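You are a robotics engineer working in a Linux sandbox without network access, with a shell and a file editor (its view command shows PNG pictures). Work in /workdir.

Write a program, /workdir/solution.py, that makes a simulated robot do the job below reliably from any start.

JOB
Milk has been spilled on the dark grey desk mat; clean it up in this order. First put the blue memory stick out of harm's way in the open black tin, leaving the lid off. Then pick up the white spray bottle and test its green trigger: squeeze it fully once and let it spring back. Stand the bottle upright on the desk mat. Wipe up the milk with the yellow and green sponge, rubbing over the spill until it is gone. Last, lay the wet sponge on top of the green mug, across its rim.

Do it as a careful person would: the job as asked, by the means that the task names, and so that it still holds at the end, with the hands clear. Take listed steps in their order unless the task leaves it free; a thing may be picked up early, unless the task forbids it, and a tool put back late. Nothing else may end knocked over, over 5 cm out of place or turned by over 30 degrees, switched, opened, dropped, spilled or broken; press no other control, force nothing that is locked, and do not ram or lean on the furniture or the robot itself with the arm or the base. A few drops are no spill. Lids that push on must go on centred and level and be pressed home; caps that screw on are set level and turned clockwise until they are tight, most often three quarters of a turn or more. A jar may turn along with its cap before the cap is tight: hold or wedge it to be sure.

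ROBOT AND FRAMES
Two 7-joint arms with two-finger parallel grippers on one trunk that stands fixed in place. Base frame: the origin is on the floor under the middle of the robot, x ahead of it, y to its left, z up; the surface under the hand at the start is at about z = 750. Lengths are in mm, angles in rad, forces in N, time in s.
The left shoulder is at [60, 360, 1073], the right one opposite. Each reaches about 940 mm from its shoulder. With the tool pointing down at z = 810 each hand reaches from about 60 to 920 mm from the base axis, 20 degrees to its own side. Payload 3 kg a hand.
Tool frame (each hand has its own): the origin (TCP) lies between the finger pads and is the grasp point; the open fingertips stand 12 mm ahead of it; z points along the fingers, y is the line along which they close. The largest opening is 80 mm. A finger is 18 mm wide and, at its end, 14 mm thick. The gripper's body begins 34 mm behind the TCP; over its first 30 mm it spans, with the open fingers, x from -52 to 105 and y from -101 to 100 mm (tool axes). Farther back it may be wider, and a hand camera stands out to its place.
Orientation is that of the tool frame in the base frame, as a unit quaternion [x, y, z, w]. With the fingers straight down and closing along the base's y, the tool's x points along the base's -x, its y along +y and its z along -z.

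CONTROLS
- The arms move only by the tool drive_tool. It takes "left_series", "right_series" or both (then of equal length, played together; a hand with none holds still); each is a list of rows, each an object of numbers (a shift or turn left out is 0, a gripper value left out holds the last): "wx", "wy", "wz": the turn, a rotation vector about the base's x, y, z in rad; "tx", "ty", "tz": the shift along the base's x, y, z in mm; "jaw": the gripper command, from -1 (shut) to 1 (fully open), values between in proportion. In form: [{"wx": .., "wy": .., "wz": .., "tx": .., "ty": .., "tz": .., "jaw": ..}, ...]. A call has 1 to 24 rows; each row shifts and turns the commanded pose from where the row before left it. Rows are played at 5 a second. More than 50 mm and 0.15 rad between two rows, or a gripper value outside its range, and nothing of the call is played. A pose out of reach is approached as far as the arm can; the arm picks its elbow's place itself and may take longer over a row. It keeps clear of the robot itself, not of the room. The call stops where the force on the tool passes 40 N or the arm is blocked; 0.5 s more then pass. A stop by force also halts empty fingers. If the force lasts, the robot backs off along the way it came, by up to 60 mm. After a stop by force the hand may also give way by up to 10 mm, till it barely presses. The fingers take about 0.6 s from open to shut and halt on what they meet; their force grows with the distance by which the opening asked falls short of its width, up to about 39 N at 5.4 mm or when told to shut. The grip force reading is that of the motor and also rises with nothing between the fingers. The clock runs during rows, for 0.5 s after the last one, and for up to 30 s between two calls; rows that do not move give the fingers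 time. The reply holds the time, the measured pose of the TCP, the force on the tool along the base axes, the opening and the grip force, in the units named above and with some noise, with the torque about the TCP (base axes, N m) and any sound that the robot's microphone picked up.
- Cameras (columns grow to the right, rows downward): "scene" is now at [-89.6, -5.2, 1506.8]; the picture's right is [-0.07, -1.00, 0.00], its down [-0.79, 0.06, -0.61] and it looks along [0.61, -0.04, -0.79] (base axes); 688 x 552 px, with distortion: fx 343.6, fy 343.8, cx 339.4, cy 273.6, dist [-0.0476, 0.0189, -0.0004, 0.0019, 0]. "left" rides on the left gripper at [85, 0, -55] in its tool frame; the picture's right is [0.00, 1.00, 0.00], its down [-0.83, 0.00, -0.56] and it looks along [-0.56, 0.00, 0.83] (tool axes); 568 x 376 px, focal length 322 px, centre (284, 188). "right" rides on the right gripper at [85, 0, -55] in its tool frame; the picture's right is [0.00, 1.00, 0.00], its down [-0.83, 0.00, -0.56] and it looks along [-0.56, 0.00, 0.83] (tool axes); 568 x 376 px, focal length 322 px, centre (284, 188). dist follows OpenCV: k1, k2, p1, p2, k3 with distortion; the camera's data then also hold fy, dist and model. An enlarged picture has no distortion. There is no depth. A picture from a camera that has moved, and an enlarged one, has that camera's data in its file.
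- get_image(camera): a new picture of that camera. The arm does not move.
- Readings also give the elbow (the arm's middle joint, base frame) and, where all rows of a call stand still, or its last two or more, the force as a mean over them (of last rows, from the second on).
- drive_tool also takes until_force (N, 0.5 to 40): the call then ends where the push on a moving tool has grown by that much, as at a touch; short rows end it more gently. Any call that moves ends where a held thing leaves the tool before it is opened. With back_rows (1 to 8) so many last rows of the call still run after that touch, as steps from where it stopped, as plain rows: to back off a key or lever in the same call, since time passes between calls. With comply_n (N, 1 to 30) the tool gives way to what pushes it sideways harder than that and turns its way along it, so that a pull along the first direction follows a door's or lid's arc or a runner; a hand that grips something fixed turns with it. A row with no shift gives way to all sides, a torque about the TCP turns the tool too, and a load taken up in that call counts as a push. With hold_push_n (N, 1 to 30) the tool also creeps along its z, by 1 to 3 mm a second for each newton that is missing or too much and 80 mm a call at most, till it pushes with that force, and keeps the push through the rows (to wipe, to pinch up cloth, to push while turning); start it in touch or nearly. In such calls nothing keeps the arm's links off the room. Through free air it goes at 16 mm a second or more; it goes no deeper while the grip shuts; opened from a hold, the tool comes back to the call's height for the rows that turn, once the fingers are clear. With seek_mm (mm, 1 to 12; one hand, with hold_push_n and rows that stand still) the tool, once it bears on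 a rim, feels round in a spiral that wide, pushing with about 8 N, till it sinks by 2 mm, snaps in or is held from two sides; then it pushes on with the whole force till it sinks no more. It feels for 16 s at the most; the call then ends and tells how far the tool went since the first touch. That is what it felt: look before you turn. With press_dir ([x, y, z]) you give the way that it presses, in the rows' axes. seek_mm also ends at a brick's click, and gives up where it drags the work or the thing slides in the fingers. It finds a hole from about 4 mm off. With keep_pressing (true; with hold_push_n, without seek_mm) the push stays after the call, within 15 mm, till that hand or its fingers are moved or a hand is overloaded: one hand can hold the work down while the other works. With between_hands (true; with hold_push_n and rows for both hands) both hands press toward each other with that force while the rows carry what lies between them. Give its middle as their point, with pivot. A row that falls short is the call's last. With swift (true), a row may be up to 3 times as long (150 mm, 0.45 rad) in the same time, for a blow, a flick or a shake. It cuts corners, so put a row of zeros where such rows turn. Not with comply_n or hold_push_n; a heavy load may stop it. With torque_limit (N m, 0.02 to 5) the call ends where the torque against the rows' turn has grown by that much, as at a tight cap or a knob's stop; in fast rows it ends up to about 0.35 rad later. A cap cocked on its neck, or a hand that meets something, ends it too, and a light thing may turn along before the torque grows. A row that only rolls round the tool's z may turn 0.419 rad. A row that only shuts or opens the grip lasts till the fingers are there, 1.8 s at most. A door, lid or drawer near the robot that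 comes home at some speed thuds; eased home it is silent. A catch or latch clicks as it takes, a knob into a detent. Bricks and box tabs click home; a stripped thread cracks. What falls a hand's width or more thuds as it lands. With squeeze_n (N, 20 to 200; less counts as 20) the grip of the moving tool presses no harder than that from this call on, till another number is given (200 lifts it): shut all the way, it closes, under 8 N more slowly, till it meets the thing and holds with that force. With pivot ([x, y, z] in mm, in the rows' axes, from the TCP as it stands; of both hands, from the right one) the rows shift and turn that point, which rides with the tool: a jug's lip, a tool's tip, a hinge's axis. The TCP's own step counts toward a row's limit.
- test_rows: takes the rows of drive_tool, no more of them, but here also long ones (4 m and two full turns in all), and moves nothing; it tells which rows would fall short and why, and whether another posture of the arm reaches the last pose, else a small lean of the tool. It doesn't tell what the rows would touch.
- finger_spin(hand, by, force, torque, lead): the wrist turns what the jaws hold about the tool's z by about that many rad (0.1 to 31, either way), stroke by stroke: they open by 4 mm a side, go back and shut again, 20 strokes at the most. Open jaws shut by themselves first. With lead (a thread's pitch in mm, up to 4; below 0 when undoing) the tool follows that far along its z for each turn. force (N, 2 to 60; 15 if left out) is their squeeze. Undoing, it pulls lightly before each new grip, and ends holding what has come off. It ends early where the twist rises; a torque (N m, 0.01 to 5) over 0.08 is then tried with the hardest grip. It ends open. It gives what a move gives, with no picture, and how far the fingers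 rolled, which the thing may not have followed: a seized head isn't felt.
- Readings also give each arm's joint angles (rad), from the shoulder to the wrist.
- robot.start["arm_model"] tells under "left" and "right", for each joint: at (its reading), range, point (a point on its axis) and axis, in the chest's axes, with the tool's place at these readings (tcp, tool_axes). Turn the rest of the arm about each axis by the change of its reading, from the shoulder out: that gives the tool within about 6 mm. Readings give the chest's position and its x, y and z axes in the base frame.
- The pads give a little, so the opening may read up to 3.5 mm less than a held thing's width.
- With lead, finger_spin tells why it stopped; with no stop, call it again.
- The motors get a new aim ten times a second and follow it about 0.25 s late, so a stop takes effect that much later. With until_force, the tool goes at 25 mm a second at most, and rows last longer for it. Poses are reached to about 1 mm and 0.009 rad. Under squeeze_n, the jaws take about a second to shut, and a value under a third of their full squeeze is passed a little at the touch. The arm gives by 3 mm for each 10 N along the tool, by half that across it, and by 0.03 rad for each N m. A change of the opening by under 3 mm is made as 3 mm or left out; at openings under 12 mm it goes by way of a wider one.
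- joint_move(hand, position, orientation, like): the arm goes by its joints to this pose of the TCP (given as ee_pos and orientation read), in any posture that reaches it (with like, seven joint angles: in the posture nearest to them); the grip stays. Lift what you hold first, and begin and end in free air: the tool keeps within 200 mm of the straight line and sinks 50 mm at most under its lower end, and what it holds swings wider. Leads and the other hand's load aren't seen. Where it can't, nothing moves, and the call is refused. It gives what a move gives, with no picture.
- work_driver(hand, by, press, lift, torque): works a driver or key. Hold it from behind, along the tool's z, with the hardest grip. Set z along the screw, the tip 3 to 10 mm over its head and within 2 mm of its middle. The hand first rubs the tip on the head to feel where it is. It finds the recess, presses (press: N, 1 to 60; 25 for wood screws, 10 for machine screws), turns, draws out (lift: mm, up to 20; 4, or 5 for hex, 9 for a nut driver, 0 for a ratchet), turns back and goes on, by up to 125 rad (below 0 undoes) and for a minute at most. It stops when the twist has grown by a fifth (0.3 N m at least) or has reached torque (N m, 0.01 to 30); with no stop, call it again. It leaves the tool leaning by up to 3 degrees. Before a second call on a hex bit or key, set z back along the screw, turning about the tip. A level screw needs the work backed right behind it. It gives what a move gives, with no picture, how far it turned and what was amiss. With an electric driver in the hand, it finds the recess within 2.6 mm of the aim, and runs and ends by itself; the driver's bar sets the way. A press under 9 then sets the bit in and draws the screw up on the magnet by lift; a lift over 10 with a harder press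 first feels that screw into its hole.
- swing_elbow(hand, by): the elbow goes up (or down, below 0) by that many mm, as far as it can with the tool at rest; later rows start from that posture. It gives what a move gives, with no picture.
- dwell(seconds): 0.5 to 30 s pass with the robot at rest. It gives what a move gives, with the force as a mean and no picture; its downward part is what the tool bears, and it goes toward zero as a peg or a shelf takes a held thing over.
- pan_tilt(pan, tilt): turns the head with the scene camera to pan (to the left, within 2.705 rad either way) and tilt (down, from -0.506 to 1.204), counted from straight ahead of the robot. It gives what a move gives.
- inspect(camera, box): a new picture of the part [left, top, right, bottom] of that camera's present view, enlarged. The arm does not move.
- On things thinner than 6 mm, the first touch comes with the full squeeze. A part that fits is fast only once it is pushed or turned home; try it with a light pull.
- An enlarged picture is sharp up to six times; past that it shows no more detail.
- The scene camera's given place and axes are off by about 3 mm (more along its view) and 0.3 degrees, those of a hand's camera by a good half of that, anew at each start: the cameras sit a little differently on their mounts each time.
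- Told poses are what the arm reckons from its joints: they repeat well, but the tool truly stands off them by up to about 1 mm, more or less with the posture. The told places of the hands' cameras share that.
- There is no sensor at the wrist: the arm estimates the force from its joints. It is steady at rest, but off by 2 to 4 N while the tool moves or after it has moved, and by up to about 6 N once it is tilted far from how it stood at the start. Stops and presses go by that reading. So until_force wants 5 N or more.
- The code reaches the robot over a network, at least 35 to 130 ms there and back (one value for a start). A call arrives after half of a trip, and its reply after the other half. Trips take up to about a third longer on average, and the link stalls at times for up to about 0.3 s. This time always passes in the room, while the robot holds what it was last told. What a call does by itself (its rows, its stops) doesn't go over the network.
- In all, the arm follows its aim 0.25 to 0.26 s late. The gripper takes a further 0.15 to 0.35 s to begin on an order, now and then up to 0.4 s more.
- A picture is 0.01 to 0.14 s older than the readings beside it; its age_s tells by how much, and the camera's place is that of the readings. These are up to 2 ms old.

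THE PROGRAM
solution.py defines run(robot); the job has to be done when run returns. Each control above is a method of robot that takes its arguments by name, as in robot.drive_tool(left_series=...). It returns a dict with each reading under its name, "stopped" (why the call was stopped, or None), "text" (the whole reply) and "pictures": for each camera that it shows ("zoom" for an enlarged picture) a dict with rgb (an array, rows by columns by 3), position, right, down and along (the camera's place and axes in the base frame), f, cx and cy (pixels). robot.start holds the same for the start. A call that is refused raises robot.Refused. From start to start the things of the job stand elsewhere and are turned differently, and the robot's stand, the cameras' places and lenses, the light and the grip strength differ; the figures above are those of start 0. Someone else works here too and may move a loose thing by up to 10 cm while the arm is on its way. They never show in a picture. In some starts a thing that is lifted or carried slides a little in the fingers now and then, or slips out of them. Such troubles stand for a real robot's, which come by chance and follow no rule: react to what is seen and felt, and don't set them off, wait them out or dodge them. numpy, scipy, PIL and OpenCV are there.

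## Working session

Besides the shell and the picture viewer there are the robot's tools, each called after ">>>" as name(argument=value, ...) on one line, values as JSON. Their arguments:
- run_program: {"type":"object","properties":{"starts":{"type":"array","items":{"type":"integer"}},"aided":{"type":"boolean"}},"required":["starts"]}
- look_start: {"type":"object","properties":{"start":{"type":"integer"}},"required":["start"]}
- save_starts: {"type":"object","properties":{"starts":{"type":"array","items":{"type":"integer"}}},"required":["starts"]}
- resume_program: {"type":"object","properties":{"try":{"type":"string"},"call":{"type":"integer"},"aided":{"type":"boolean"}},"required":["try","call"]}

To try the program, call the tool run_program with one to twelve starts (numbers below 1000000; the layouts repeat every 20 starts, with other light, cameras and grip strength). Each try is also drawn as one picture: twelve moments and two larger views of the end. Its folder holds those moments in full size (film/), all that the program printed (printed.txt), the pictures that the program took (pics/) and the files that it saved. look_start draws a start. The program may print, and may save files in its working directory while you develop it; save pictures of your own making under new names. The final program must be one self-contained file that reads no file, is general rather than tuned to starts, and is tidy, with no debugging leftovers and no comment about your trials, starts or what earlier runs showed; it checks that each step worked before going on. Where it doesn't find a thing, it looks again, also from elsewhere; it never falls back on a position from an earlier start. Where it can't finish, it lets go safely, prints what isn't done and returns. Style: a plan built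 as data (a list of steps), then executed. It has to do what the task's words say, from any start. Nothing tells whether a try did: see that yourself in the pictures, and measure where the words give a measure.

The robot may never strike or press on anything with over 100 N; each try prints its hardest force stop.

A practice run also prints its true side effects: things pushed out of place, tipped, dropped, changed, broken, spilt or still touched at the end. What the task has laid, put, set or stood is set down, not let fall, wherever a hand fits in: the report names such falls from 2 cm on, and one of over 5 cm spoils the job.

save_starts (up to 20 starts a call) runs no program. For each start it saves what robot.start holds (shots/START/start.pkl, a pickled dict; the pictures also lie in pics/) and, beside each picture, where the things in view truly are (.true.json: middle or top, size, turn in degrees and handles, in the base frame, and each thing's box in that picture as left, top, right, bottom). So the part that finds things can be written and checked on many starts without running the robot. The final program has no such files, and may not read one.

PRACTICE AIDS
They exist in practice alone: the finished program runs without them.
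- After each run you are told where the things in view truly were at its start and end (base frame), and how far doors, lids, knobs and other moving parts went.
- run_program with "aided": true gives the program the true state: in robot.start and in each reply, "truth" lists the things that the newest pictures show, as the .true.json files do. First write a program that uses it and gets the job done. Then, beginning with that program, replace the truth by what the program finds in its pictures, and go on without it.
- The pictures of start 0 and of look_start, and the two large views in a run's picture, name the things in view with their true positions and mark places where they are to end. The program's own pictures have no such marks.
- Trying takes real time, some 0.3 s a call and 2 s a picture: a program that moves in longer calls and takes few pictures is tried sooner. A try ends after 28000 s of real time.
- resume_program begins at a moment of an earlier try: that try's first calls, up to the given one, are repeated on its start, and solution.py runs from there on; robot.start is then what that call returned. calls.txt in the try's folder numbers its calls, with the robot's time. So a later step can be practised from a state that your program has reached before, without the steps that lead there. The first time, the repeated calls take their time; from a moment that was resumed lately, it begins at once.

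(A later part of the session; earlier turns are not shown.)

```bash
cd /workdir && wc -l src/*.py && cat src/p0_head.py src/p3_arm.py
```

```text
   95 src/dev_tail.py
   66 src/p0_head.py
  146 src/p1_arm.py
   72 src/p2a_models.py
  167 src/p2b_sight.py
  156 src/p3_arm.py
  191 src/p4_world.py
  445 src/p5_steps.py
 1338 total
"""Clean up spilled milk at a desk with a two-armed robot.

The memory stick goes into the tin, the spray bottle is tested and stood on the mat, the milk is
wiped up and the sponge is laid across the mug. Lengths are in mm, angles in rad, places in the base frame.
"""
from collections import namedtuple
from contextlib import suppress
from copy import copy
from itertools import product

import cv2
import numpy as np
from scipy.optimize import minimize
from scipy.spatial.transform import Rotation

DESK, MAT = 750.0, 754.0
MUG_HEIGHT, TIN_FLOOR, TIN_RIM = 95.0, 4.0, 17.0
UP = np.array([0.0, 0.0, 1.0])


class Setback(Exception):
    """A step did not work out and has to be tried again."""


class Pose(namedtuple("Pose", "pos rot")):
    """Where a thing or a tool is, and its axes as the columns of rot."""

    @property
    def yaw(self):
        return np.arctan2(self.rot[1, 0], self.rot[0, 0])

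    def apply(self, points):
        return self.pos + np.asarray(points) @ self.rot.T

    def compose(self, other):
        return Pose(self.apply(other.pos), self.rot @ other.rot)

    def inverse(self):
        return Pose(-self.pos @ self.rot, self.rot.T)

    def moved(self, step, pivot):
        """This pose turned about a pivot by the last three numbers of step and shifted by the first three."""
        turn = cv2.Rodrigues(np.array(step[3:], float))[0]
        return Pose(pivot + turn @ (self.pos - pivot) + step[:3], turn @ self.rot)


def level(pos, yaw=0.0):
    return Pose(np.array(pos, float), tool_axes(UP, heading(yaw)))


def heading(yaw):
    return np.array([np.cos(yaw), np.sin(yaw), 0.0])


def tool_axes(z, x):
    return np.column_stack([x, np.cross(z, x), z])


def down(yaw, pitch=0.0, roll=0.0):
    """Fingers down with the hand camera on the side of yaw, then leaned about the tool's y and x."""
    return tool_axes(-UP, heading(yaw)) @ Rotation.from_euler("yx", [pitch, roll]).as_matrix()


def wrapped(angle, period=2 * np.pi):
    return (angle + period / 2) % period - period / 2



# ---------------------------------------------------------------- moving

class Arm:
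    """One arm: its readings, its moves and what it holds."""

    def __init__(self, job, hand):
        self.job, self.hand = job, hand
        self.held, self.seat = None, None  # the name of the thing in the fingers, and its pose in the tool frame
        self.camera_errors = []

    def reading(self, name):
        return self.job.reading[f"{self.hand}_{name}"]

    pos = property(lambda self: np.array(self.reading("ee_pos")))
    tool = property(lambda self: Pose(self.pos, Rotation.from_quat(self.reading("orientation")).as_matrix()))
    q = property(lambda self: np.array(self.reading("joint angles")))
    width = property(lambda self: self.reading("gripper_width"))
    grip = property(lambda self: self.reading("grasp_force"))
    load = property(lambda self: self.tool.compose(self.seat))

    def parts(self, with_load=True):
        """The arm and what it holds, as they stand in the way of a camera."""
        parts = [("", centre + 1.1 * radius * BALL) for centre, radius in zip(*hull_balls(self.hand, self.q, []))]
        if self.held and with_load:
            parts += placed([("", 1.15 * points) for _, points in THINGS[self.held].shape], self.load)
        return parts + placed(both_fingers(FINGER, self.width), self.tool)

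    def blocks(self, but=None):
        return self.job.blocks(without=(self.held, but))

    def calibrate(self, view):
        """Measure how far the hand camera sits off its told place from where it shows the fingertips."""
        tool = self.tool
        across = np.cross(tool.pos - view.eye, tool.rot[:, 1])
        freedoms = np.c_[[tool.rot[:, 1], across / np.linalg.norm(across)], np.zeros((2, 3))]
        tried = [tool.moved(step @ freedoms, tool.pos) for step in product((-2, 0, 2), (-4, -2, 0, 2, 4))]
        seen = best_fit([view], both_fingers(FINGERTIP, self.width), tried, freedoms)
        self.camera_errors.append((seen.pos - tool.pos) @ tool.rot)

    def command(self, name, **arguments):
        """Give a command that moves the arm; returns why it stopped, or None."""
        stopped = self.job.call(name, **arguments)["stopped"]
        if self.held and (self.width < 4 or self.grip < 3):
            name, self.held = self.held, None
            raise Setback(f"the {name} slipped out of the fingers")
        return stopped

    def drive(self, rows, **options):
        for first in range(0, len(rows), 24):
            series = [{key: float(value) for key, value in row.items()} for row in rows[first:first + 24]]
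            stopped = self.command("drive_tool", **{f"{self.hand}_series": series}, **options)
            if stopped:
                return stopped
        return None

    def line(self, pos, rot=None, step=25.0, **options):
        shift = pos - self.pos
        turn = np.zeros(3) if rot is None else Rotation.from_matrix(rot @ self.tool.rot.T).as_rotvec()
        count = int(np.ceil(max(1, np.linalg.norm(shift) / step, np.linalg.norm(turn) / 0.1)))
        row = dict(zip(("tx", "ty", "tz", "wx", "wy", "wz"), np.r_[shift, turn] / count))
        return self.drive([row] * count, **options)

    @staticmethod
    def insist(move):
        """Make a move, again if it ended only because a soft thing shifted in the fingers; returns why it stopped."""
        for _ in range(5):
            stopped = move()
            if not stopped or "left the tool" not in stopped:
                break
        return stopped

    def glide(self, pos, rot=None, step=25.0):
        """Go straight to a pose through free air."""
        stopped = self.insist(lambda: self.line(pos, rot, step))
        if stopped or np.linalg.norm(self.pos - pos) > 12:
            raise Setback(f"the {self.hand} arm did not get through: {stopped or 'out of reach'}")

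    def feel(self, pos, rot=None, force=6.0):
        """Go slowly to a pose, or as far as a light touch."""
        self.insist(lambda: self.line(pos, rot, 5.0, until_force=force))

    def jaws(self, opening):
        self.drive([{"jaw": opening / 40 - 1}, {}, {}])

    def clearance(self, q, blocks):
        extra = finger_balls(self.width)
        if self.held:
            extra += [(*self.seat.apply(ball[:3]), ball[3]) for ball in THINGS[self.held].balls]
        return gap(*hull_balls(self.hand, q, extra), blocks)

    def rehearse(self, poses, blocks):
        """The least clearance on straight moves through some poses; below zero if the arm can't follow."""
        q, room = self.q, np.inf
        for start, end in zip([self.tool, *poses], poses):
            step = np.r_[end.pos - start.pos, Rotation.from_matrix(end.rot @ start.rot.T).as_rotvec()]
            count = int(max(np.linalg.norm(step[:3]) / 20, np.linalg.norm(step[3:]) / 0.1)) + 1
            for share in np.arange(1, count + 1) / count:
                q, there = reach(self.hand, q, *start.moved(share * step, start.pos))
                room = min(room, self.clearance(q, blocks) if there else -1)
        return room

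    def choose(self, poses, blocks, rise=0.0, tolls=0.0):
        """The best of some poses, each to be reached along the fingers from rise away, and the posture out there."""
        swivels = np.linspace(-1.2, 1.2, 9)
        number = np.repeat(np.arange(len(poses)), len(swivels))
        pos, rot = (np.array(part)[number] for part in zip(*poses))
        q, fine = postures(self.hand, pos, rot, np.tile(swivels, len(poses)))
        room = self.clearance(q, blocks)
        for height in np.linspace(0, rise, int(rise // 30) + 2)[1:]:
            q, there = reach(self.hand, q, pos - height * rot[:, :, 2], rot, 2)
            fine, room = fine & there, np.minimum(room, self.clearance(q, blocks))
        worth = np.minimum(room, 35) - np.broadcast_to(tolls, len(poses))[number]
        worth -= 2 * abs(q[:, 2]) + abs(q - self.q).max(1)
        if not (fine & (room > 2)).any():
            raise Setback("there is no room for the hand")
        best = np.where(fine & (room > 2), worth, -np.inf).argmax()
        return poses[number[best]], q[best]

    def travel(self, goal):
        """Go by the joints to a posture, round everything that is known."""
        def toll(q):
            return 100 * np.maximum(0, np.maximum(LOW + 0.1 - q, q - HIGH + 0.1)).sum(-1)

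        scale = np.array([0.4] * 6 + [0.8])
        blocks = self.blocks() + [block((600, 0, DESK - 40), (2000, 3000, 100))]
        way = route(self.q, goal, lambda q: self.clearance(q, blocks), scale, toll, self.job.random)
        if way is None:
            raise Setback(f"there is no free way for the {self.hand} arm")
        for q in legs(self.q, way, 2.2 * scale):
            tool = link_frames(self.hand, q)[6]
            pose = dict(position=tool[:3, 3].tolist(), orientation=Rotation.from_matrix(tool[:3, :3]).as_quat().tolist())
            stopped = self.insist(lambda: self.command("joint_move", hand=self.hand, like=q.tolist(), **pose))
            if stopped:
                raise Setback(f"the {self.hand} arm did not get through: {stopped}")

    def go(self, *poses):
        """Go to whichever of some poses in free air suits the arm, the first being the most welcome."""
        self.travel(self.choose(poses, self.blocks(), tolls=5.0 * np.arange(len(poses)))[1])

    def take(self, name, opening, least, most):
        """Close the fingers on a thing and check by their width that they have it."""
        self.jaws(opening)
        self.job.call("dwell", seconds=0.5)
        if not least < self.width < most or self.grip < 3:
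            raise Setback(f"the fingers missed the {name}")
        seat = self.tool.inverse().compose(self.job.known.pop(name))
        askew = Rotation.align_vectors([(0, 1, 0)], [max([*seat.rot.T, *-seat.rot.T], key=lambda axis: axis[1])])[0]
        self.held, self.seat = name, Pose(seat.pos * (1, 0, 1), askew.as_matrix() @ seat.rot)

    def release(self, opening, rise):
        """Let go of the held thing and back off upward."""
        self.job.known[self.held], self.held = self.load, None
        self.jaws(opening)
        self.glide(self.pos + rise * UP)
```

```bash
cd /workdir && cat src/p5_steps.py
```

```text
# ---------------------------------------------------------------- picking up and setting down

def hover(job, name, options, rise):
    """Bring the right hand over a thing and look at it closely; returns the tool pose for the work on it.

    options gives, for the thing's pose, the tool poses that would do and how unwelcome each is."""
    arm = job.right
    for _ in range(4):
        poses, tolls = options(job, job.need(name))
        tolls = tolls + 2 * job.setbacks * job.random.random(len(poses))
        planned, q = arm.choose(poses, arm.blocks(but=name), rise, tolls)
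        arm.travel(q)
        job.hand_view, head_view = job.look(arm), job.look_over_desk()
        job.check_obstacles(head_view)
        job.find(name, [job.hand_view, head_view] if name == "mug" else [job.hand_view], span=30)
        goal = min(options(job, job.need(name))[0],
                   key=lambda pose: np.linalg.norm(pose.pos - planned.pos) + 200 * np.linalg.norm(pose.rot - planned.rot))
        above = Pose(goal.apply((0, 0, -rise)), goal.rot)
        if np.linalg.norm(goal.pos - planned.pos) < 25 and arm.rehearse([above, goal], arm.blocks(but=name)) > 2:
            arm.glide(*above)
            return goal
    raise Setback(f"there is no safe way down to the {name}")


def reach_down(job, name, goal, last, landmark):
    """Lower the open fingers round a thing, the last stretch by feel; returns where it is seen from there."""
    arm = job.right
    arm.glide(goal.apply((0, 0, -last)), goal.rot)
    arm.feel(*goal)
    if arm.pos[2] > goal.pos[2] + 3:
        arm.glide(arm.pos + 2 * UP)
    views, pose = [job.look(arm)], job.known[name]
    seen = refine(views, landmark, pose, level_freedoms(3)[:2])
    if match(views, landmark, seen)[0] < 0.1 or np.linalg.norm(seen.pos - pose.pos) > 10:
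        raise Setback(f"the {name} is not between the fingers")
    return seen


def extent(name, pose, direction):
    """How far a thing reaches, least and most, along a direction."""
    reaches = pose.apply(points_of(THINGS[name].shape)) @ direction
    return np.array([reaches.min(), reaches.max()])


def breadth(name, pose):
    return np.ptp(extent(name, pose, heading(pose.yaw + np.pi / 2)))


def set_down(job):
    """Lower what the right hand holds until it rests on something, and let go."""
    arm = job.right
    arm.feel(arm.pos - (extent(arm.held, arm.load, UP)[0] - DESK + 8) * UP)
    arm.release({"stick": arm.width + 5, "bottle": 60, "sponge": 80}[arm.held], 90)


# ---------------------------------------------------------------- the stick

def stick_grips(job, stick):
    """Grips across the stick, at the spot where the fingers find the most bare desk beside it."""
    frame = level(np.r_[stick.pos[:2], stick.pos[2] + 5], stick.yaw)
    spots = brick(np.arange(-18.0, 16), (-1.5, 0, 1.5), (0,))
    outer = breadth("stick", stick) / 2 + 17
    footprint = brick(np.linspace(-12, 12, 13), [side * (outer + y) for side in (-1, 1) for y in range(-10, 5, 2)], (0,))
    clutter = np.clip((3.9 - job.hand_view.light) / 0.4, 0, 1)
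    cost = 300 * job.hand_view.sample(clutter, frame.apply(spots[:, None] + footprint)).mean(1)
    cost += abs(spots[:, 0] + 4) / 10 + abs(spots[:, 1]) / 3
    if job.setbacks > 1:
        cost += 0.3 * job.setbacks * spots[:, 0] * np.sin(2 * job.setbacks)
    spot = np.r_[frame.apply(spots[cost.argmin()])[:2], job.ground("stick", stick.pos) + 14]
    ways = list(product((0, np.pi), np.radians([0, -10, 10, -20, 20])))
    poses = [Pose(spot + 9 * abs(np.sin(pitch)) * UP, down(stick.yaw + flip, pitch)) for flip, pitch in ways]
    return poses, np.array([60 * abs(pitch) for _, pitch in ways])


def tin_releases(job, tin):
    """Tool poses that rest the stick on the tin's floor, or just over it where the fingers would not fit in."""
    arm, poses, tolls = job.right, [], []
    stick = arm.seat.apply(points_of(STICK))
    fingers = brick((-9, 9), np.array([-1, 1]) * (arm.width / 2 + 17.3), (-1, 12))
    for flip, turn, pitch, roll, shift in product((0, np.pi), np.radians([0, -15, 15, -30, 30]),
                                                  np.radians(range(-30, 31, 10)), np.radians([0, -10, 10]), (0, -10, 10)):
        rot = down(flip + turn, pitch, roll)
        tool = Pose((shift, 0, 0) - rot @ arm.seat.pos, rot)
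        if (abs(tool.apply(stick)[:, :2]) < (40, 23)).all():
            fits = (abs(tool.apply(fingers)[:, :2]) < (43, 26.8)).all()
            rise = max((TIN_FLOOR if fits else TIN_RIM + 1) - tool.apply(fingers)[:, 2].min(),
                       TIN_FLOOR - tool.apply(stick)[:, 2].min())
            poses.append(tin.compose(Pose(tool.pos + rise * UP, rot)))
            tolls.append(16 * abs(turn) + 40 * abs(pitch) + 50 * abs(roll) + abs(shift) / 5 + (0 if fits else 8))
    return poses, np.array(tolls)


def stick_in_tin(job, half_length=12):
    """Whether the stick's middle part, of some half length, lies within the tin's walls."""
    ends = job.need("tin").inverse().compose(job.need("stick")).apply(brick((-half_length, half_length), (0,), (0,)))
    return bool((abs(ends[:, :2]) < (46, 26)).all())


def stow_stick(job):
    arm = job.right
    if not arm.held:
        if job.setbacks > 2 and stick_in_tin(job):
            return
        arm.jaws(breadth("stick", job.need("stick")) + 6.5)
        goal = hover(job, "stick", stick_grips, 100)
        width = breadth("stick", job.known["stick"])
        if abs(arm.width - width - 6.5) > 2:
            arm.jaws(width + 6.5)
        job.known["stick"] = reach_down(job, "stick", goal, 24, STICK)
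        arm.take("stick", 0, width - 4, width + 3)
        arm.glide(arm.pos + 55 * UP)
    arm.seat = arm.tool.inverse().compose(sight_load(job, arm, STICK, slip_freedoms(arm.tool)[:2]))
    goal = hover(job, "tin", tin_releases, 75)
    arm.glide(goal.pos + 25 * UP)
    arm.feel(goal.pos - UP)
    if extent("stick", arm.load, UP)[0] > job.known["tin"].pos[2] + TIN_RIM + 4:
        raise Setback("the stick met something above the tin")
    arm.release(arm.width + 5, 25)
    arm.glide(goal.apply((0, 0, -90)))
    views = [job.look(arm)]
    job.find("tin", views, span=10)
    job.need("tin")
    job.find("stick", views, span=30)
    if not stick_in_tin(job, 26):
        raise Setback("the stick is not inside the tin")


# ---------------------------------------------------------------- the bottle

def sight_load(job, arm, landmark, freedoms):
    """Where an arm's camera sees the thing in the right hand, which may have slid."""
    views, load = [job.look(arm, at_load=True)], job.right.load
    tried = [Pose(load.pos - sunk * UP, load.rot) for sunk in (0, 8, 16, 24)]
    seen = best_fit(views, landmark, tried, freedoms, job.right.pos)
    if match(views, landmark, seen)[0] < 0.1:
        raise Setback(f"the {job.right.held} is not seen in the fingers")
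    return seen


def bottle_grips(job, bottle):
    """Grips on the bottle's head from above, with the nozzle in front of the hand camera."""
    pitches = np.radians([0, -12, 12])
    return [Pose(bottle.apply((0, 0, 250)), down(bottle.yaw, pitch)) for pitch in pitches], 80 * abs(pitches)


def check_bottle_grip(job):
    arm = job.right
    seen = sight_load(job, arm, NOZZLE + TRIGGER, slip_freedoms(arm.tool)[:1])
    slid, arm.seat = np.linalg.norm(seen.pos - arm.load.pos), arm.tool.inverse().compose(seen)
    if slid > 8:
        raise Setback("the bottle slid in the fingers")


def bottle_route(job, spot):
    """Tool poses that carry the bottle low round the other things to a spot, best with its nozzle to the robot."""
    def bottle_at(state):
        return level(state[:3], state[3])

    def clearance(states):
        c, s = np.cos(states[..., 3:]), np.sin(states[..., 3:])
        x, _, z, radii = np.array(THINGS["bottle"].balls).T
        return gap(states[..., None, :3] + np.stack([x * c, x * s, z + 0 * c], -1), radii, blocks)

    def toll(states):
        return np.maximum(0, start[2] - states[..., 2]) + np.maximum(0, job.corner[0] + 40 - states[..., 0]) / 5

    arm = job.right
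    blocks, start = arm.blocks(), np.r_[arm.load.pos, arm.load.yaw]
    turn = wrapped(np.pi - start[3])
    for turn in (turn, turn - 2 * np.pi * np.sign(turn), wrapped(-start[3])):
        way = route(start, np.r_[spot, start[3] + turn], clearance, np.array([60, 60, 8, 0.6]), toll, job.random, 25)
        poses = [bottle_at(state).compose(arm.seat.inverse()) for state in legs(start, way or [], (900, 900, 900, 2))]
        if poses and arm.rehearse(poses, blocks) > 5:
            return poses
    raise Setback("there is no way to carry the bottle to the mat")


def bring_bottle(job):
    """See to it that the right hand holds the bottle a little above its place on the mat."""
    arm, spot = job.right, job.corner + (106, 346, DESK + 42)
    if not arm.held:
        arm.jaws(70)
        job.known["bottle"] = reach_down(job, "bottle", hover(job, "bottle", bottle_grips, 90), 40, NOZZLE)
        arm.take("bottle", 0, 19, 29)
        arm.glide(arm.pos + (spot[2] - arm.load.pos[2]) * UP, step=10)
        check_bottle_grip(job)
    if np.linalg.norm(arm.load.pos - spot) > 25 or abs(np.sin(arm.load.yaw)) > 0.2:
        for pose in bottle_route(job, spot):
            arm.glide(*pose, step=20)
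        check_bottle_grip(job)


def trigger_grip(bottle):
    """The left hand's pose for a pinch across the trigger and the bottle's neck."""
    side = bottle.rot[:, 1] * np.sign(bottle.rot[1, 1])
    return Pose(bottle.apply((16, 0, 207)), tool_axes(-side, -bottle.rot[:, 2]))


def squeeze_trigger(job):
    left, right = job.left, job.right
    bring_bottle(job)
    goal = trigger_grip(right.load)
    q, there = reach("left", (0.45, 0.22, 0, 2.37, 1.96, 1.34, -2.64), goal.apply((0, 0, -80)), goal.rot, 12)
    if not there:
        raise Setback("the left hand can't reach the trigger")
    left.jaws(80)
    left.travel(q)
    bottle = sight_load(job, left, NECK + NOZZLE + TRIGGER, slip_freedoms(right.tool))
    if np.linalg.norm(trigger_grip(bottle).pos - goal.pos) > 12:
        raise Setback("the bottle slid in the fingers")
    goal = trigger_grip(bottle)
    left.glide(goal.apply((0, 0, -35)), goal.rot)
    left.feel(*goal)
    if np.linalg.norm(left.pos - goal.pos) > 5:
        raise Setback("the left hand met something on its way to the trigger")
    # The hand follows the closing jaws so that the finger behind the neck stays put.
    follow = dict(zip(("tx", "ty", "tz"), -1.7 * bottle.rot[:, 0]))
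    left.jaws(66)
    left.drive([{"jaw": opening / 40 - 1, **follow} for opening in (62.5, 59, 55.5, 52)] + [{"jaw": 46 / 40 - 1}, {}, {}, {}])
    if not 47.5 < left.width < 54.5 or left.grip < 12:
        raise Setback("the trigger did not go all the way")


def open_left(job):
    """Ease the left hand off the trigger and draw it back far enough to see the bottle's head."""
    left = job.left
    if left.width < 60:
        follow = dict(zip(("tx", "ty", "tz"), 1.7 * job.right.tool.rot[:, 0] * (1, 1, 0)))
        left.drive([{"jaw": opening / 40 - 1, **follow} for opening in (55.5, 59, 62.5, 66)])
    left.jaws(80)
    left.glide(left.tool.apply((0, 0, -80)))


def park_left(job):
    job.left.glide(job.corner + (90, 650, 1060), step=40)


def release_trigger(job):
    right = job.right
    if right.held:
        open_left(job)
        bottle = sight_load(job, job.left, NECK + NOZZLE, slip_freedoms(right.tool))
        pulled = bottle.moved(np.r_[0, 0, 0, 0.35 * bottle.rot[:, 1]], bottle.apply((35, 0, 245)))
        views = [job.look(job.left, at_load=True)]
        if match(views, TRIGGER, bottle)[0] < match(views, TRIGGER, pulled)[0]:
            raise Setback("the trigger has not sprung back")
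        park_left(job)


def bottle_on_mat(job):
    return job.on_mat(job.need("bottle").apply(ring(0, 52, 28, 0.75)))


def stand_bottle(job):
    bring_bottle(job)
    set_down(job)
    job.find("bottle", [job.look(job.right)], span=20)
    if not bottle_on_mat(job):
        raise Setback("the bottle does not stand on the mat")


# ---------------------------------------------------------------- the sponge

def sponge_grips(job, sponge):
    """Grips across the top of the sponge, leaving its lower part free to wipe with."""
    spot = np.r_[sponge.pos[:2], extent("sponge", sponge, UP)[1] - 8]
    return [Pose(spot, down(sponge.yaw + flip)) for flip in (0, np.pi)], np.zeros(2)


def hold_sponge(job):
    arm = job.right
    if not arm.held:
        arm.jaws(80)
        reach_down(job, "sponge", hover(job, "sponge", sponge_grips, 110), 30, SPONGE)
        width = breadth("sponge", job.known["sponge"])
        arm.take("sponge", 0.65 * width - 7, 0.65 * width - 8, width)
        arm.glide(arm.pos + 55 * UP, step=15)


def resting(arm, place, rot):
    """The tool pose that rests the middle of the sponge's underside on a place."""
    sponge = Pose(np.zeros(3), rot).compose(arm.seat)
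    return Pose(place - np.r_[sponge.pos[:2], extent("sponge", sponge, UP)[0]], rot)


def rub(job, press):
    """Rub to and fro over the patch of the mat that has the most milk and room for the sponge."""
    arm, stroke = job.right, [{"tx": 15}] * 2 + [{"tx": -15}] * 4 + [{"tx": 15}] * 2
    swept = job.corner + MAT_CELLS[..., None, :] + brick((-36, 0, 36), (-22, 22), (22,))
    free = (gap(swept, 17, arm.blocks()) > 0) & (MAT_CELLS[..., :2] > (30, 36)).all(-1)
    milk = job.dirty.astype(np.float32)
    covered = cv2.boxFilter(milk, -1, (41, 33), normalize=False) + cv2.GaussianBlur(milk, (0, 0), 15)
    row, column = np.unravel_index((covered * free).argmax(), free.shape)
    if covered[row, column] < 1:
        raise Setback("the sponge can't get at the milk")
    place = job.corner + MAT_CELLS[row, column] - press * UP
    goal, q = arm.choose([resting(arm, place, down(yaw)) for yaw in (np.pi / 2, -np.pi / 2)], arm.blocks(), 50)
    arm.travel(q)
    arm.glide(goal.pos + 15 * UP, goal.rot)
    for _ in range(5):
        arm.glide(*goal, step=10)
        arm.drive(3 * stroke)
    arm.glide(goal.pos + 55 * UP)
    job.dirty[max(row - 16, 0):row + 17, max(column - 20, 0):column + 21] = False


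def wipe_milk(job):
    hold_sponge(job)
    for press in (3.5, 5, 6.5, 8, 8):
        job.right.go(*[Pose(job.corner + (250, y, z), down(yaw)) for z in (860, 920) for y in (60, 110)
                       for yaw in (np.pi / 2, -np.pi / 2)])
        job.look_for_milk()
        if not job.dirty.any():
            return
        while job.dirty.any():
            rub(job, press)
    raise Setback("the milk is not gone")


def mug_releases(job, mug):
    """Tool poses that rest the sponge on the mug's rim."""
    yaws = np.radians(range(0, 360, 30))
    return [resting(job.right, mug.pos + (MUG_HEIGHT - 1) * UP, down(yaw)) for yaw in yaws], np.zeros(len(yaws))


def sponge_on_mug(job):
    offset = job.need("sponge").pos - job.need("mug").pos
    return bool(np.linalg.norm(offset[:2]) < 14 and offset[2] > MUG_HEIGHT)


def lay_sponge(job):
    arm = job.right
    hold_sponge(job)
    goal = hover(job, "mug", mug_releases, 100)
    arm.glide(goal.pos + 30 * UP)
    arm.feel(goal.pos)
    arm.release(80, 110)
    job.find("sponge", [job.look(arm)], span=20)
    if not sponge_on_mug(job):
        raise Setback("the sponge does not lie across the mug's rim")


# ---------------------------------------------------------------- the plan

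def look_round(job):
    """Lift both hands out of the way, find the mat, and from it the things and the spill."""
    left, right = job.left, job.right
    left.glide(np.r_[left.pos[:2], max(left.pos[2], 1100)])
    left.jaws(24.5)
    for y in (200, 240, 280):
        left.glide(np.array([400.0, y, 1100]), step=45)
        job.look(left)
    right.glide(np.r_[right.pos[:2], max(right.pos[2], 1150)] + 30 * (job.corner is None and job.setbacks > 0) * UP)
    right.jaws(24.5)
    for aim in ((450, -300, DESK), (450, 100, DESK), (350, -600, DESK)):
        if job.corner is None:
            job.corner = job.find_corner([job.look_from_head(np.array(aim), 500)], np.array(aim), 280)
    if job.corner is None:
        raise Setback("the desk mat is not to be seen")
    job.survey(THINGS)
    job.look_for_milk()
    if not job.spill.any():
        raise Setback("the spill is not to be seen")


def stand_back(job):
    """Take the hand away and see that everything is still as it was left."""
    job.right.jaws(24.5)
    job.survey(THINGS)
    for holds, what in ((stick_in_tin, "the stick in the tin"), (bottle_on_mat, "the bottle on the mat"),
                        (sponge_on_mug, "the sponge on the mug")):
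        if not holds(job):
            raise Setback(f"{what} is not to be seen")


# needs: the things that have to be found anew after a setback in the step.
Step = namedtuple("Step", "what do needs tries")
BULKY = ("bottle", "mug", "sponge")
PLAN = [
    Step("find the things and the spill", look_round, (), 4),
    Step("put the memory stick in the tin", stow_stick, THINGS, 9),
    Step("pick up the bottle and squeeze its trigger", squeeze_trigger, BULKY, 8),
    Step("let the trigger spring back", release_trigger, BULKY, 2),
    Step("stand the bottle on the mat", stand_bottle, BULKY, 6),
    Step("wipe up the milk", wipe_milk, BULKY, 7),
    Step("lay the sponge across the mug", lay_sponge, BULKY, 7),
    Step("stand back and check the result", stand_back, (), 2),
]


def recover(job, names=()):
    """After a setback: free both hands, rise out of harm's way and look at the desk afresh."""
    left, right = job.left, job.right
    if job.corner is None:
        return
    if abs(left.tool.rot[2, 2]) < 0.5 and left.pos[1] < job.corner[1] + 600:
        open_left(job)
        park_left(job)
    if right.held == "bottle":
        set_down(job)
    if not right.held and right.grip > 3:
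        right.jaws(right.width + 6 if right.width > 4 else 24.5)
    heights = [z for z in np.arange(right.pos[2], 1120, 30)
               if right.rehearse([Pose(np.r_[right.pos[:2], z], right.tool.rot)], job.blocks(THINGS)) > 10]
    right.glide(np.r_[right.pos[:2], max(heights, default=right.pos[2] + 30)])
    if names:
        job.survey(names)


def let_go(job):
    """Leave nothing in the hands, and the hands clear of the desk."""
    with suppress(Setback):
        recover(job)
    if job.right.held not in (None, "bottle"):
        with suppress(Setback):
            job.right.go(*[Pose(job.corner + (100, y, 850), down(np.pi / 2)) for y in (260, 460)])
    if job.right.held:
        with suppress(Setback):
            set_down(job)


def attempt(job, step):
    """Try a step until it works; returns why it did not, or None."""
    for job.setbacks in range(step.tries):
        try:
            if job.setbacks:
                recover(job, step.needs)
            step.do(job)
            return None
        except Setback as setback:
            why = setback
    return why


def run(robot):
    job = Job(robot)
    for number, step in enumerate(PLAN):
        why = attempt(job, step)
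        if why:
            let_go(job)
            print(f"Stopped because {why}. Not done:", "; ".join(step.what for step in PLAN[number:]))
            return
    print("The job is done.")
```

```bash
cd /workdir && cat src/p4_world.py
```

```text
# ---------------------------------------------------------------- keeping track of the desk

# rests: the ways a thing can stand or lie; spacing: of the grid it is sought on; least: the evidence that proves it;
# boxes (middle, size, rounding): what the arm keeps clear of; balls (x, y, z, radius): the same while it is carried.
Thing = namedtuple("Thing", "shape rests spacing least boxes balls")
ON_SIDE, UPSIDE_DOWN = Rotation.from_euler("x", [[np.pi / 2], [np.pi]]).as_matrix()
THINGS = {
    "bottle": Thing(BOTTLE, [level((0, 0, 0))], 12, 0.55,
                    [((0, 0, 65), (106, 58, 130), 24), ((0, 0, 150), (82, 48, 40), 20), ((0, 0, 198), (44, 38, 56), 18),
                     ((9, 0, 248), (100, 25, 44), 6), ((42, 0, 215), (16, 14, 30), 0)],
                    [(x, 0, z, 29) for x in (-25, 0, 25) for z in (24, 60, 100)]),
    "mug": Thing(MUG, [level((0, 0, 0))], 12, 0.5, [((0, 0, 48), (80, 80, 96), 40), ((0, 0, 55), (156, 16, 70), 0)], []),
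    "sponge": Thing(SPONGE, [level((0, 0, 16)), Pose(30 * UP, ON_SIDE), Pose(16 * UP, UPSIDE_DOWN)], 10, 0.6,
                    [((0, 0, 0), (90, 60, 32), 0)], [(x, 0, 0, 22) for x in (-28, 0, 28)]),
    "tin": Thing(TIN, [level((0, 0, 0))], 8, 0.64, [], []),
    "stick": Thing(STICK, [level((0, 0, 4)), Pose(9 * UP, ON_SIDE)], 5, 0.3, [], [(x, 0, 0, 10) for x in (-20, 0, 20)]),
}
YAWS = np.radians(np.arange(0, 360, 20))
# Places for the right hand to look down from, measured from the mat's corner.
LOOKOUTS = [(30, -224, 1150), (130, -320, 1150), (110, -40, 1150), (90, 200, 1150)]
# The part of the mat that is watched for milk, in cells of 2 mm, measured from its corner.
MAT_CELLS = np.stack([*np.meshgrid(np.arange(0, 380, 2.0), np.arange(0, 460, 2.0), indexing="ij"),
                      np.full((190, 230), MAT)], -1)


class Job:
    """The robot, and all that has been seen and done so far."""

    def __init__(self, robot):
        self.robot, self.reading = robot, robot.start
        self.left, self.right = Arm(self, "left"), Arm(self, "right")
        self.corner, self.known, self.hand_view = None, {}, None
        self.spill, self.dirty = (np.zeros(MAT_CELLS.shape[:2], bool) for _ in range(2))
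        self.head_error = np.zeros(3)
        self.setbacks, self.random = 0, np.random.default_rng(0)

    def call(self, name, **arguments):
        try:
            reply = getattr(self.robot, name)(**arguments)
        except self.robot.Refused as refusal:
            raise Setback(f"{name} was refused: {refusal}") from None
        if "clock" in reply:
            self.reading = reply
        return reply

    def look(self, arm, at_load=False):
        """A view from an arm's hand camera, of the desk or of what the right hand holds."""
        view = View(self.call("get_image", camera=arm.hand)["pictures"][arm.hand], 2.5)
        if not arm.held and 20 < arm.width < 30:
            arm.calibrate(view)
        if arm.camera_errors:
            view.eye -= arm.tool.rot @ np.median(arm.camera_errors, 0)
        return view.behind(self.left.parts() + self.right.parts(with_load=not at_load))

    def look_from_head(self, target, radius):
        """An enlarged view of what lies within a radius of a target."""
        camera = self.robot.start["pictures"]["scene"]
        x, y, z = way = target - camera["position"]
        self.call("pan_tilt", pan=float(np.arctan2(y, x)), tilt=float(min(1.2, np.arctan2(-z, np.hypot(x, y)))))
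        half = min(camera["f"] * radius / np.linalg.norm(way), 280)
        box = [int(camera[middle] + side * half * share) for side in (-1, 1) for middle, share in (("cx", 1), ("cy", 0.8))]
        view = View(self.call("inspect", camera="scene", box=box)["pictures"]["zoom"], 1.0)
        view.eye -= self.head_error
        return view.behind(self.left.parts() + self.right.parts())

    def look_over_desk(self):
        return self.look_from_head(self.corner + (170, -50, 800), 520)

    def in_the_way(self, but=None):
        """The parts of the things that may hide others."""
        return [part for name, pose in self.known.items() if name != but and THINGS[name].boxes
                for part in placed(THINGS[name].shape, pose)]

    def blocks(self, without=()):
        """What an arm keeps clear of. While the bottle's place is unknown, that is anywhere it could stand."""
        poses = {**self.known, **({self.right.held: self.right.load} if self.right.held else {})}
        boxes = [*ROOM.values()] + ([] if "bottle" in poses else [((-20, -470, DESK), (400, 450, DESK + 275))])
        blocks = [block(self.corner + np.add(low, high) / 2, np.subtract(high, low)) for low, high in boxes]
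        return blocks + [block(pose.apply(middle), size, pose.yaw, rounding) for name, pose in poses.items()
                         if name not in without for middle, size, rounding in THINGS[name].boxes]

    def on_mat(self, points):
        inward = np.asarray(points) - self.corner
        return bool(np.all(inward[..., :2] > 0) and np.all(inward[..., :2] < (380, 880)))

    def ground(self, name, pos):
        """The height of what a thing would rest on at a place."""
        if name == "sponge" and "mug" in self.known and np.linalg.norm((pos - self.known["mug"].pos)[:2]) < 40:
            return self.known["mug"].pos[2] + MUG_HEIGHT
        if name == "stick" and "tin" in self.known and (abs(self.known["tin"].inverse().apply(pos))[:2] < (45, 28)).all():
            return self.known["tin"].pos[2] + TIN_FLOOR
        return MAT if self.on_mat(pos) else DESK

    def find_corner(self, views, around, span):
        """The mat's corner as some views show it, or None."""
        grid = level_grid(np.r_[around[:2] - span, DESK], around + span, 5)
        pose = best_fit(views, CORNER, guesses(views, CORNER, grid, 5, YAWS[:1]), level_freedoms(5)[:2])
        evidence, area = match(views, CORNER, pose)
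        return pose.pos * (1, 1, 0) if evidence > 0.45 and area > 9000 else None

    def find(self, name, views, span=None):
        """Look for a thing all over the desk, or within a span of where it was; forget it if it is not there."""
        thing, before = THINGS[name], self.known.pop(name, None)
        views = [view.behind(self.in_the_way(but=name)) for view in views]
        low, high = self.corner + (5, -465, DESK), self.corner + (400, 450, DESK)
        if span:
            low, high = np.r_[before.pos[:2] - span, self.ground(name, before.pos)], before.pos + span
        grid, found = level_grid(low, high, thing.spacing), []
        if not span:
            grid = grid[gap(grid[:, None], 0, self.blocks(without=THINGS)[:len(ROOM)]) > 0]
        for rest in thing.rests:
            shape, freedoms = placed(thing.shape, rest), level_freedoms(thing.spacing)
            poses = guesses(views, shape, grid, thing.spacing, YAWS)
            if before:
                poses.append(level(np.r_[before.pos[:2], self.ground(name, before.pos)], before.yaw))
            if name == "sponge" and "mug" in self.known:
                poses += [level(self.known["mug"].pos + MUG_HEIGHT * UP, yaw) for yaw in YAWS[:9:3]]
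            pose = best_fit(views, shape, poses, freedoms)
            pose = refine(views, shape, level(np.r_[pose.pos[:2], self.ground(name, pose.pos)], pose.yaw), freedoms / 3)
            found.append(pose.compose(rest))
        pose = max(found, key=lambda pose: merit(views, thing.shape, pose))
        evidence, area = match(views, thing.shape, pose)
        if evidence > thing.least * (0.6 if span else 1) and area > 0.4 * np.prod(np.ptp(points_of(thing.shape), axis=0)[:2]):
            self.known[name] = pose

    def need(self, name):
        if name not in self.known:
            raise Setback(f"the {name} is not to be seen")
        return self.known[name]

    def align_cameras(self, head_view):
        """Take the mat's corner from the hand camera, and correct the head camera until it agrees."""
        by_hand, by_head = (self.find_corner([view], self.corner, 30) for view in (self.hand_view, head_view))
        if by_hand is not None and by_head is not None:
            self.corner = by_hand
            self.head_error += by_head - by_hand
            head_view.eye -= by_head - by_hand

    def survey(self, names):
        """Find some things anew, from further places as long as one of them is missing."""
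        views, wanted = [], [name for name in names if name != self.right.held]
        for lookout in LOOKOUTS:
            self.right.go(*[Pose(self.corner + lookout, down(np.pi + turn)) for turn in (0, 0.4, -0.4)])
            self.hand_view = self.look(self.right)
            views += [self.hand_view, self.look_over_desk()]
            if not self.head_error.any():
                self.align_cameras(views[-1])
            for name in wanted:
                self.find(name, views)
            if all(name in self.known for name in wanted):
                break

    def check_obstacles(self, view):
        """Raise a setback if a view shows that the bottle or the mug is no longer where it was."""
        for name in {"bottle", "mug"} & set(self.known):
            views, shape, pose = [view.behind(self.in_the_way(but=name))], THINGS[name].shape, self.known[name]
            if match(views, shape, pose)[1] > 5000:
                seen = refine(views, shape, pose, level_freedoms(8)[:2])
                if match(views, shape, seen)[0] < 0.2 or np.linalg.norm(seen.pos - pose.pos) > 25:
                    raise Setback(f"the {name} is no longer where it was")

    def look_for_milk(self):
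        """Mark the cells of the mat that show milk: thick and white, or as a sharp-edged film by the spill."""
        def near(mask, cells):
            return cv2.dilate(mask.view(np.uint8), np.ones((2 * cells + 1,) * 2)) > 0

        def opened(image, cells):
            return cv2.morphologyEx(image, cv2.MORPH_OPEN, np.ones((cells, cells)))

        view = self.look_from_head(self.corner + (170, 150, MAT), 300)
        corner = self.find_corner([view], self.corner, 25)
        if corner is None:
            raise Setback("the mat's corner is not to be seen")
        clutter = [("", corner + brick(*zip(*ROOM[name]))) for name in ("mouse", "keyboard")]
        light = view.behind(clutter + self.in_the_way()).sample(view.light, corner + MAT_CELLS)
        x, y, _ = np.moveaxis(MAT_CELLS, -1, 0)
        logo = (abs(x - 37) < 18) & (abs(y - 102) < 80)
        plain = ~near(light == 0, 3) & ~logo & (np.minimum(x, y) > 8) & (x + y > 36)
        if plain[self.spill].sum() < 0.7 * self.spill.sum():
            raise Setback("the spill is hidden from the camera")
        usual = np.median(light[plain])
        light = cv2.GaussianBlur(np.where(plain, light, usual), (0, 0), 0.8)
        thick = opened(light, 2) > usual + 0.55
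        patches = cv2.connectedComponents(near(thick | self.spill, 10).view(np.uint8))[1]
        thick &= patches == np.bincount(patches[self.spill if self.spill.any() else thick], minlength=1).argmax()
        self.spill |= thick
        sharp = light - cv2.erode(light, np.ones((4, 4))) > 0.1
        film = opened(light - opened(light, 45), 3) > 0.12
        self.dirty |= near(thick | (film & sharp & ~near(~plain, 3) & near(self.spill, 12)), 2)
```

```bash
cd /workdir && grep -n -i -E "sponge|SETBACK|SOUND" runs/019_start26/log.txt | cut -c1-260 | head -50; cat src/dev_tail.py; sed -n 90,104p runs/019_start26/calls.txt | cut -c1-300
```

```text
9: 16 find sponge None ev 0.87 8511 [ 550.7 -278.1  770. ] 90  err [0.7 1.9 0. ] 0.1
46: 92 find sponge 30 ev 0.92 6167 [ 547.8 -279.7  770. ] 90  err [-2.2  0.3  0. ] 0.2
47: 96 down sponge [-0.4  0.5 -0.8] ev 0.93 5350 grip at [0. 0. 8.]
49: 98 SETBACK the fingers missed the sponge
50: 98 take sponge 30.6 11.9
51:100 MOVED sponge [ 548. -280.  771.] -> [ 547. -281. 1099.] 1.57 tilt None
53:101 MOVED sponge [ 547. -281. 1099.] -> [ 469. -451. 1130.] 2.35 tilt None
54:102 MOVED sponge [ 469. -451. 1130.] -> [ 345. -553. 1141.] 3.14 tilt None
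57:105 find sponge None ev 0.28 11333 NOTFOUND
59:106 MOVED sponge [ 345. -553. 1140.] -> [ 446. -649. 1141.] 3.14 tilt None
62:109 find sponge None ev 0.21 16064 NOTFOUND
64:110 MOVED sponge [ 445. -649. 1141.] -> [ 425. -368. 1141.] -3.13 tilt None
67:113 find sponge None ev 0.17 23691 NOTFOUND
69:114 MOVED sponge [ 425. -369. 1141.] -> [ 405. -128. 1141.] -3.13 tilt None
72:117 find sponge None ev 0.07 25299 NOTFOUND
73:118 MOVED sponge [ 406. -129. 1141.] -> [ 418. -108.  770.] -2.74 tilt None
74:118 SOUND ['heard: thud']
75:118 SETBACK the sponge is not to be seen
79:124 find sponge None ev 0.86 6757 [ 417.7 -107.4  770. ] -153  err [-0.3  0.6  0. ] 3.6
80:125 SETBACK there is no room for the hand
84:130 find sponge None ev 0.93 6659 [ 417.1 -105.6  770. ] 24  err [-0.9  2.4  0. ] 0.6
85:131 SETBACK there is no room for the hand
89:136 find sponge None ev 0.93 6632 [ 417.4 -106.1  770. ] 24  err [-0.6  1.9  0. ] 1.2
90:137 SETBACK there is no room for the hand
94:142 find sponge None ev 0.93 6635 [ 417.4 -105.9  770. ] 24  err [-0.6  2.1  0. ] 0.9
95:143 SETBACK there is no room for the hand
99:148 find sponge None ev 0.91 6639 [ 417.5 -106.9  770. ] 23  err [-0.5  1.1  0. ] -0.6
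100:149 SETBACK there is no room for the hand


# ================= development logging (not part of the final program)
import pickle, time, traceback
np.set_printoptions(precision=1, suppress=True, linewidth=200)
class D: n=0; shots=[]; job=None; truth={}; step=''; corner=None
def note(*a): print('%3d'%D.n,*[np.round(x,2) if isinstance(x,(float,np.ndarray,np.floating)) else x for x in a],file=open('log.txt','a'))
def _learn(r):
    seen=set()
    for t in r.get('truth') or []:
        n=t['name']
        if n=='memory stick' and (n in seen or t['centre'][1]<-860): continue
        seen.add(n); c=np.array(t['centre'],float); y=np.radians(t.get('yaw') or 0); p=None
        if n=='desk mat': D.corner=np.r_[c[:2]-(190,444),0]
        if n=='memory stick': k,p='stick',(c,y-np.pi/2)
        if n=='tin': k,p='tin',(c-8*UP,y)
        if n=='spray bottle': k,p='bottle',(c-135*UP-2.5*heading(y+np.pi),y+np.pi)
        if n=='mug': k,p='mug',(c-47*UP-19*heading(y),y)
        if n=='spray bottle trigger' and t.get('now')!=D.truth.get('now'): D.truth['now']=t.get('now'); note('TRIGGER',t.get('now'))
        if n=='sponge':
            cs=np.array(t['corners']); e=max([cs[1]-cs[0],cs[2]-cs[1]],key=np.linalg.norm); k,p='sponge',(c,np.arctan2(e[1],e[0]))
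        if p is not None:
            if k in D.truth and np.linalg.norm(p[0]-D.truth[k][0])>4 and D.job.right.held!=k: note('MOVED',k,D.truth[k][0],'->',p[0],p[1],'tilt',t.get('tilt'))
            D.truth[k]=p
_call=Job.call
def call(self,name,**k):
    D.job=self; D.n+=1; r=_call(self,name,**k); _learn(r)
    if r['stopped']: note('STOP',name,r['stopped'][:60],self.right.pos,self.right.width,self.right.grip)
    s=[l for l in r['text'].split('\n') if 'ound' in l or 'thud' in l]
    if s: note('SOUND',s)
    for cam,p in (r.get('pictures') or {}).items():
        D.shots.append(dict(tag=D.step,cam=k.get('camera'),n=D.n,pic={a:b for a,b in p.items() if a!='rgb'},truth=dict(D.truth),corner=D.corner,mycorner=self.corner,
            known={a:tuple(b) for a,b in self.known.items()},held=self.right.held,seat=self.right.seat and tuple(self.right.seat),cal=list(self.right.camera_errors),lcal=list(self.left.camera_errors),herr=self.head_error.copy(),spill=np.packbits(self.spill),
            read={a:b for a,b in self.reading.items() if a not in('pictures','truth','text')}))
    return r
Job.call=call
def _err(name,p):
    t=D.truth.get(name)
    return '' if t is None else 'err %s %.1f'%(p.pos-t[0],np.degrees(wrapped(p.yaw-t[1],np.pi if name in('tin','sponge') else 2*np.pi)))
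_match=match
def match(views,shape,pose):
    D.m=_match(views,shape,pose); return D.m
_find=Job.find
def find(self,name,views,span=None):
    _find(self,name,views,span); p=self.known.get(name)
    note('find',name,span,'ev %.2f %d'%D.m,*(['NOTFOUND'] if p is None else [p.pos,'%.0f'%np.degrees(p.yaw),'SIDE' if p.rot[2,2]<.5 else '',_err(name,p)]))
Job.find=find
_fc=Job.find_corner
def find_corner(self,*a):
    c=_fc(self,*a); note('corner',c,'ev %.2f %d'%D.m,'' if c is None or D.corner is None else c-D.corner); return c
Job.find_corner=find_corner
_sl=sight_load
def sight_load(job,arm,lm,fr):
    p=_sl(job,arm,lm,fr); l=job.right.load
    note('load',arm.hand,job.right.held,'ev %.2f %d'%D.m,'shift',p.pos-l.pos,'turn',np.degrees(Rotation.from_matrix(p.rot@l.rot.T).as_rotvec()),_err(job.right.held,p),'head',(p.apply((0,0,220))-D.truth['bottle'][0]-220*UP) if job.right.held=='bottle' and D.truth else ''); return p
_rd=reach_down
def reach_down(job,name,goal,last,lm):
    try: return _rd(job,name,goal,last,lm)
    finally: note('down',name,job.right.pos-goal.pos,'ev %.2f %d'%D.m,'grip at',level(job.known[name].pos,job.known[name].yaw).inverse().apply(goal.pos))
_take=Arm.take
def take(self,*a):
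    try: _take(self,*a)
    finally: note('take',a[0],self.width,self.grip)
Arm.take=take
_rel=Arm.release
def release(self,*a): note('release',self.held,self.pos,self.load.pos,self.reading('force')); _rel(self,*a)
Arm.release=release
_choose=Arm.choose
def choose(self,poses,blocks,*a,**k):
    p,q=_choose(self,poses,blocks,*a,**k); note('choose',[i for i,x in enumerate(poses) if x is p],p.pos,'z',p.rot[:,2]*100,'room %.0f'%self.clearance(q,blocks),q); return p,q
Arm.choose=choose
_milk=Job.look_for_milk
def look_for_milk(self):
    _milk(self); c=MAT_CELLS[self.dirty]; note('milk',self.spill.sum(),self.dirty.sum(),*([c.min(0)[:2],c.max(0)[:2]] if len(c) else []))
Job.look_for_milk=look_for_milk
_br=bottle_route
def bottle_route(job,spot):
    P=_br(job,spot); note('route',*['%s %.0f'%(p.pos-job.corner,np.degrees(p.yaw)) for p in P]); return P
_ol=open_left
def open_left(job):
    note('squeeze',job.left.width,job.left.grip,job.left.reading('force'),job.right.reading('force'),job.right.q)
    if D.truth: job.call('get_image',camera='left')
    _ol(job)
def _init(self,*a): Exception.__init__(self,*a); note('SETBACK',*a)
Setback.__init__=_init
_attempt=attempt
def attempt(job,step):
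    D.step=step.do.__name__; note('=====',D.step,job.reading['clock'],'cpu %.0f'%time.process_time()); return _attempt(job,step)
_run=run
def run(robot):
    D.n=0; D.shots=[]; D.truth={}; D.corner=None
    try: _run(robot)
    except Exception: note('CRASH',traceback.format_exc()); raise
    finally:
        note('END',D.job.reading['clock'],'cal',np.array(D.job.right.camera_errors).round(1).tolist(),'left',np.array(D.job.left.camera_errors).round(1).tolist(),'head',D.job.head_error); pickle.dump(D.shots,open('shots.pkl','wb'))
90 120.2 s get_image
91 121.4 s pan_tilt
92 121.5 s inspect
93 122.9 s drive_tool
94 124.3 s drive_tool
95 126.1 s drive_tool
96 126.2 s get_image
97 127.8 s drive_tool
98 128.9 s dwell
99 130.3 s drive_tool
100 133.8 s drive_tool
101 136.2 s joint_move
102 138.5 s joint_move
103 138.6 s get_image
104 139.8 s pan_tilt
```

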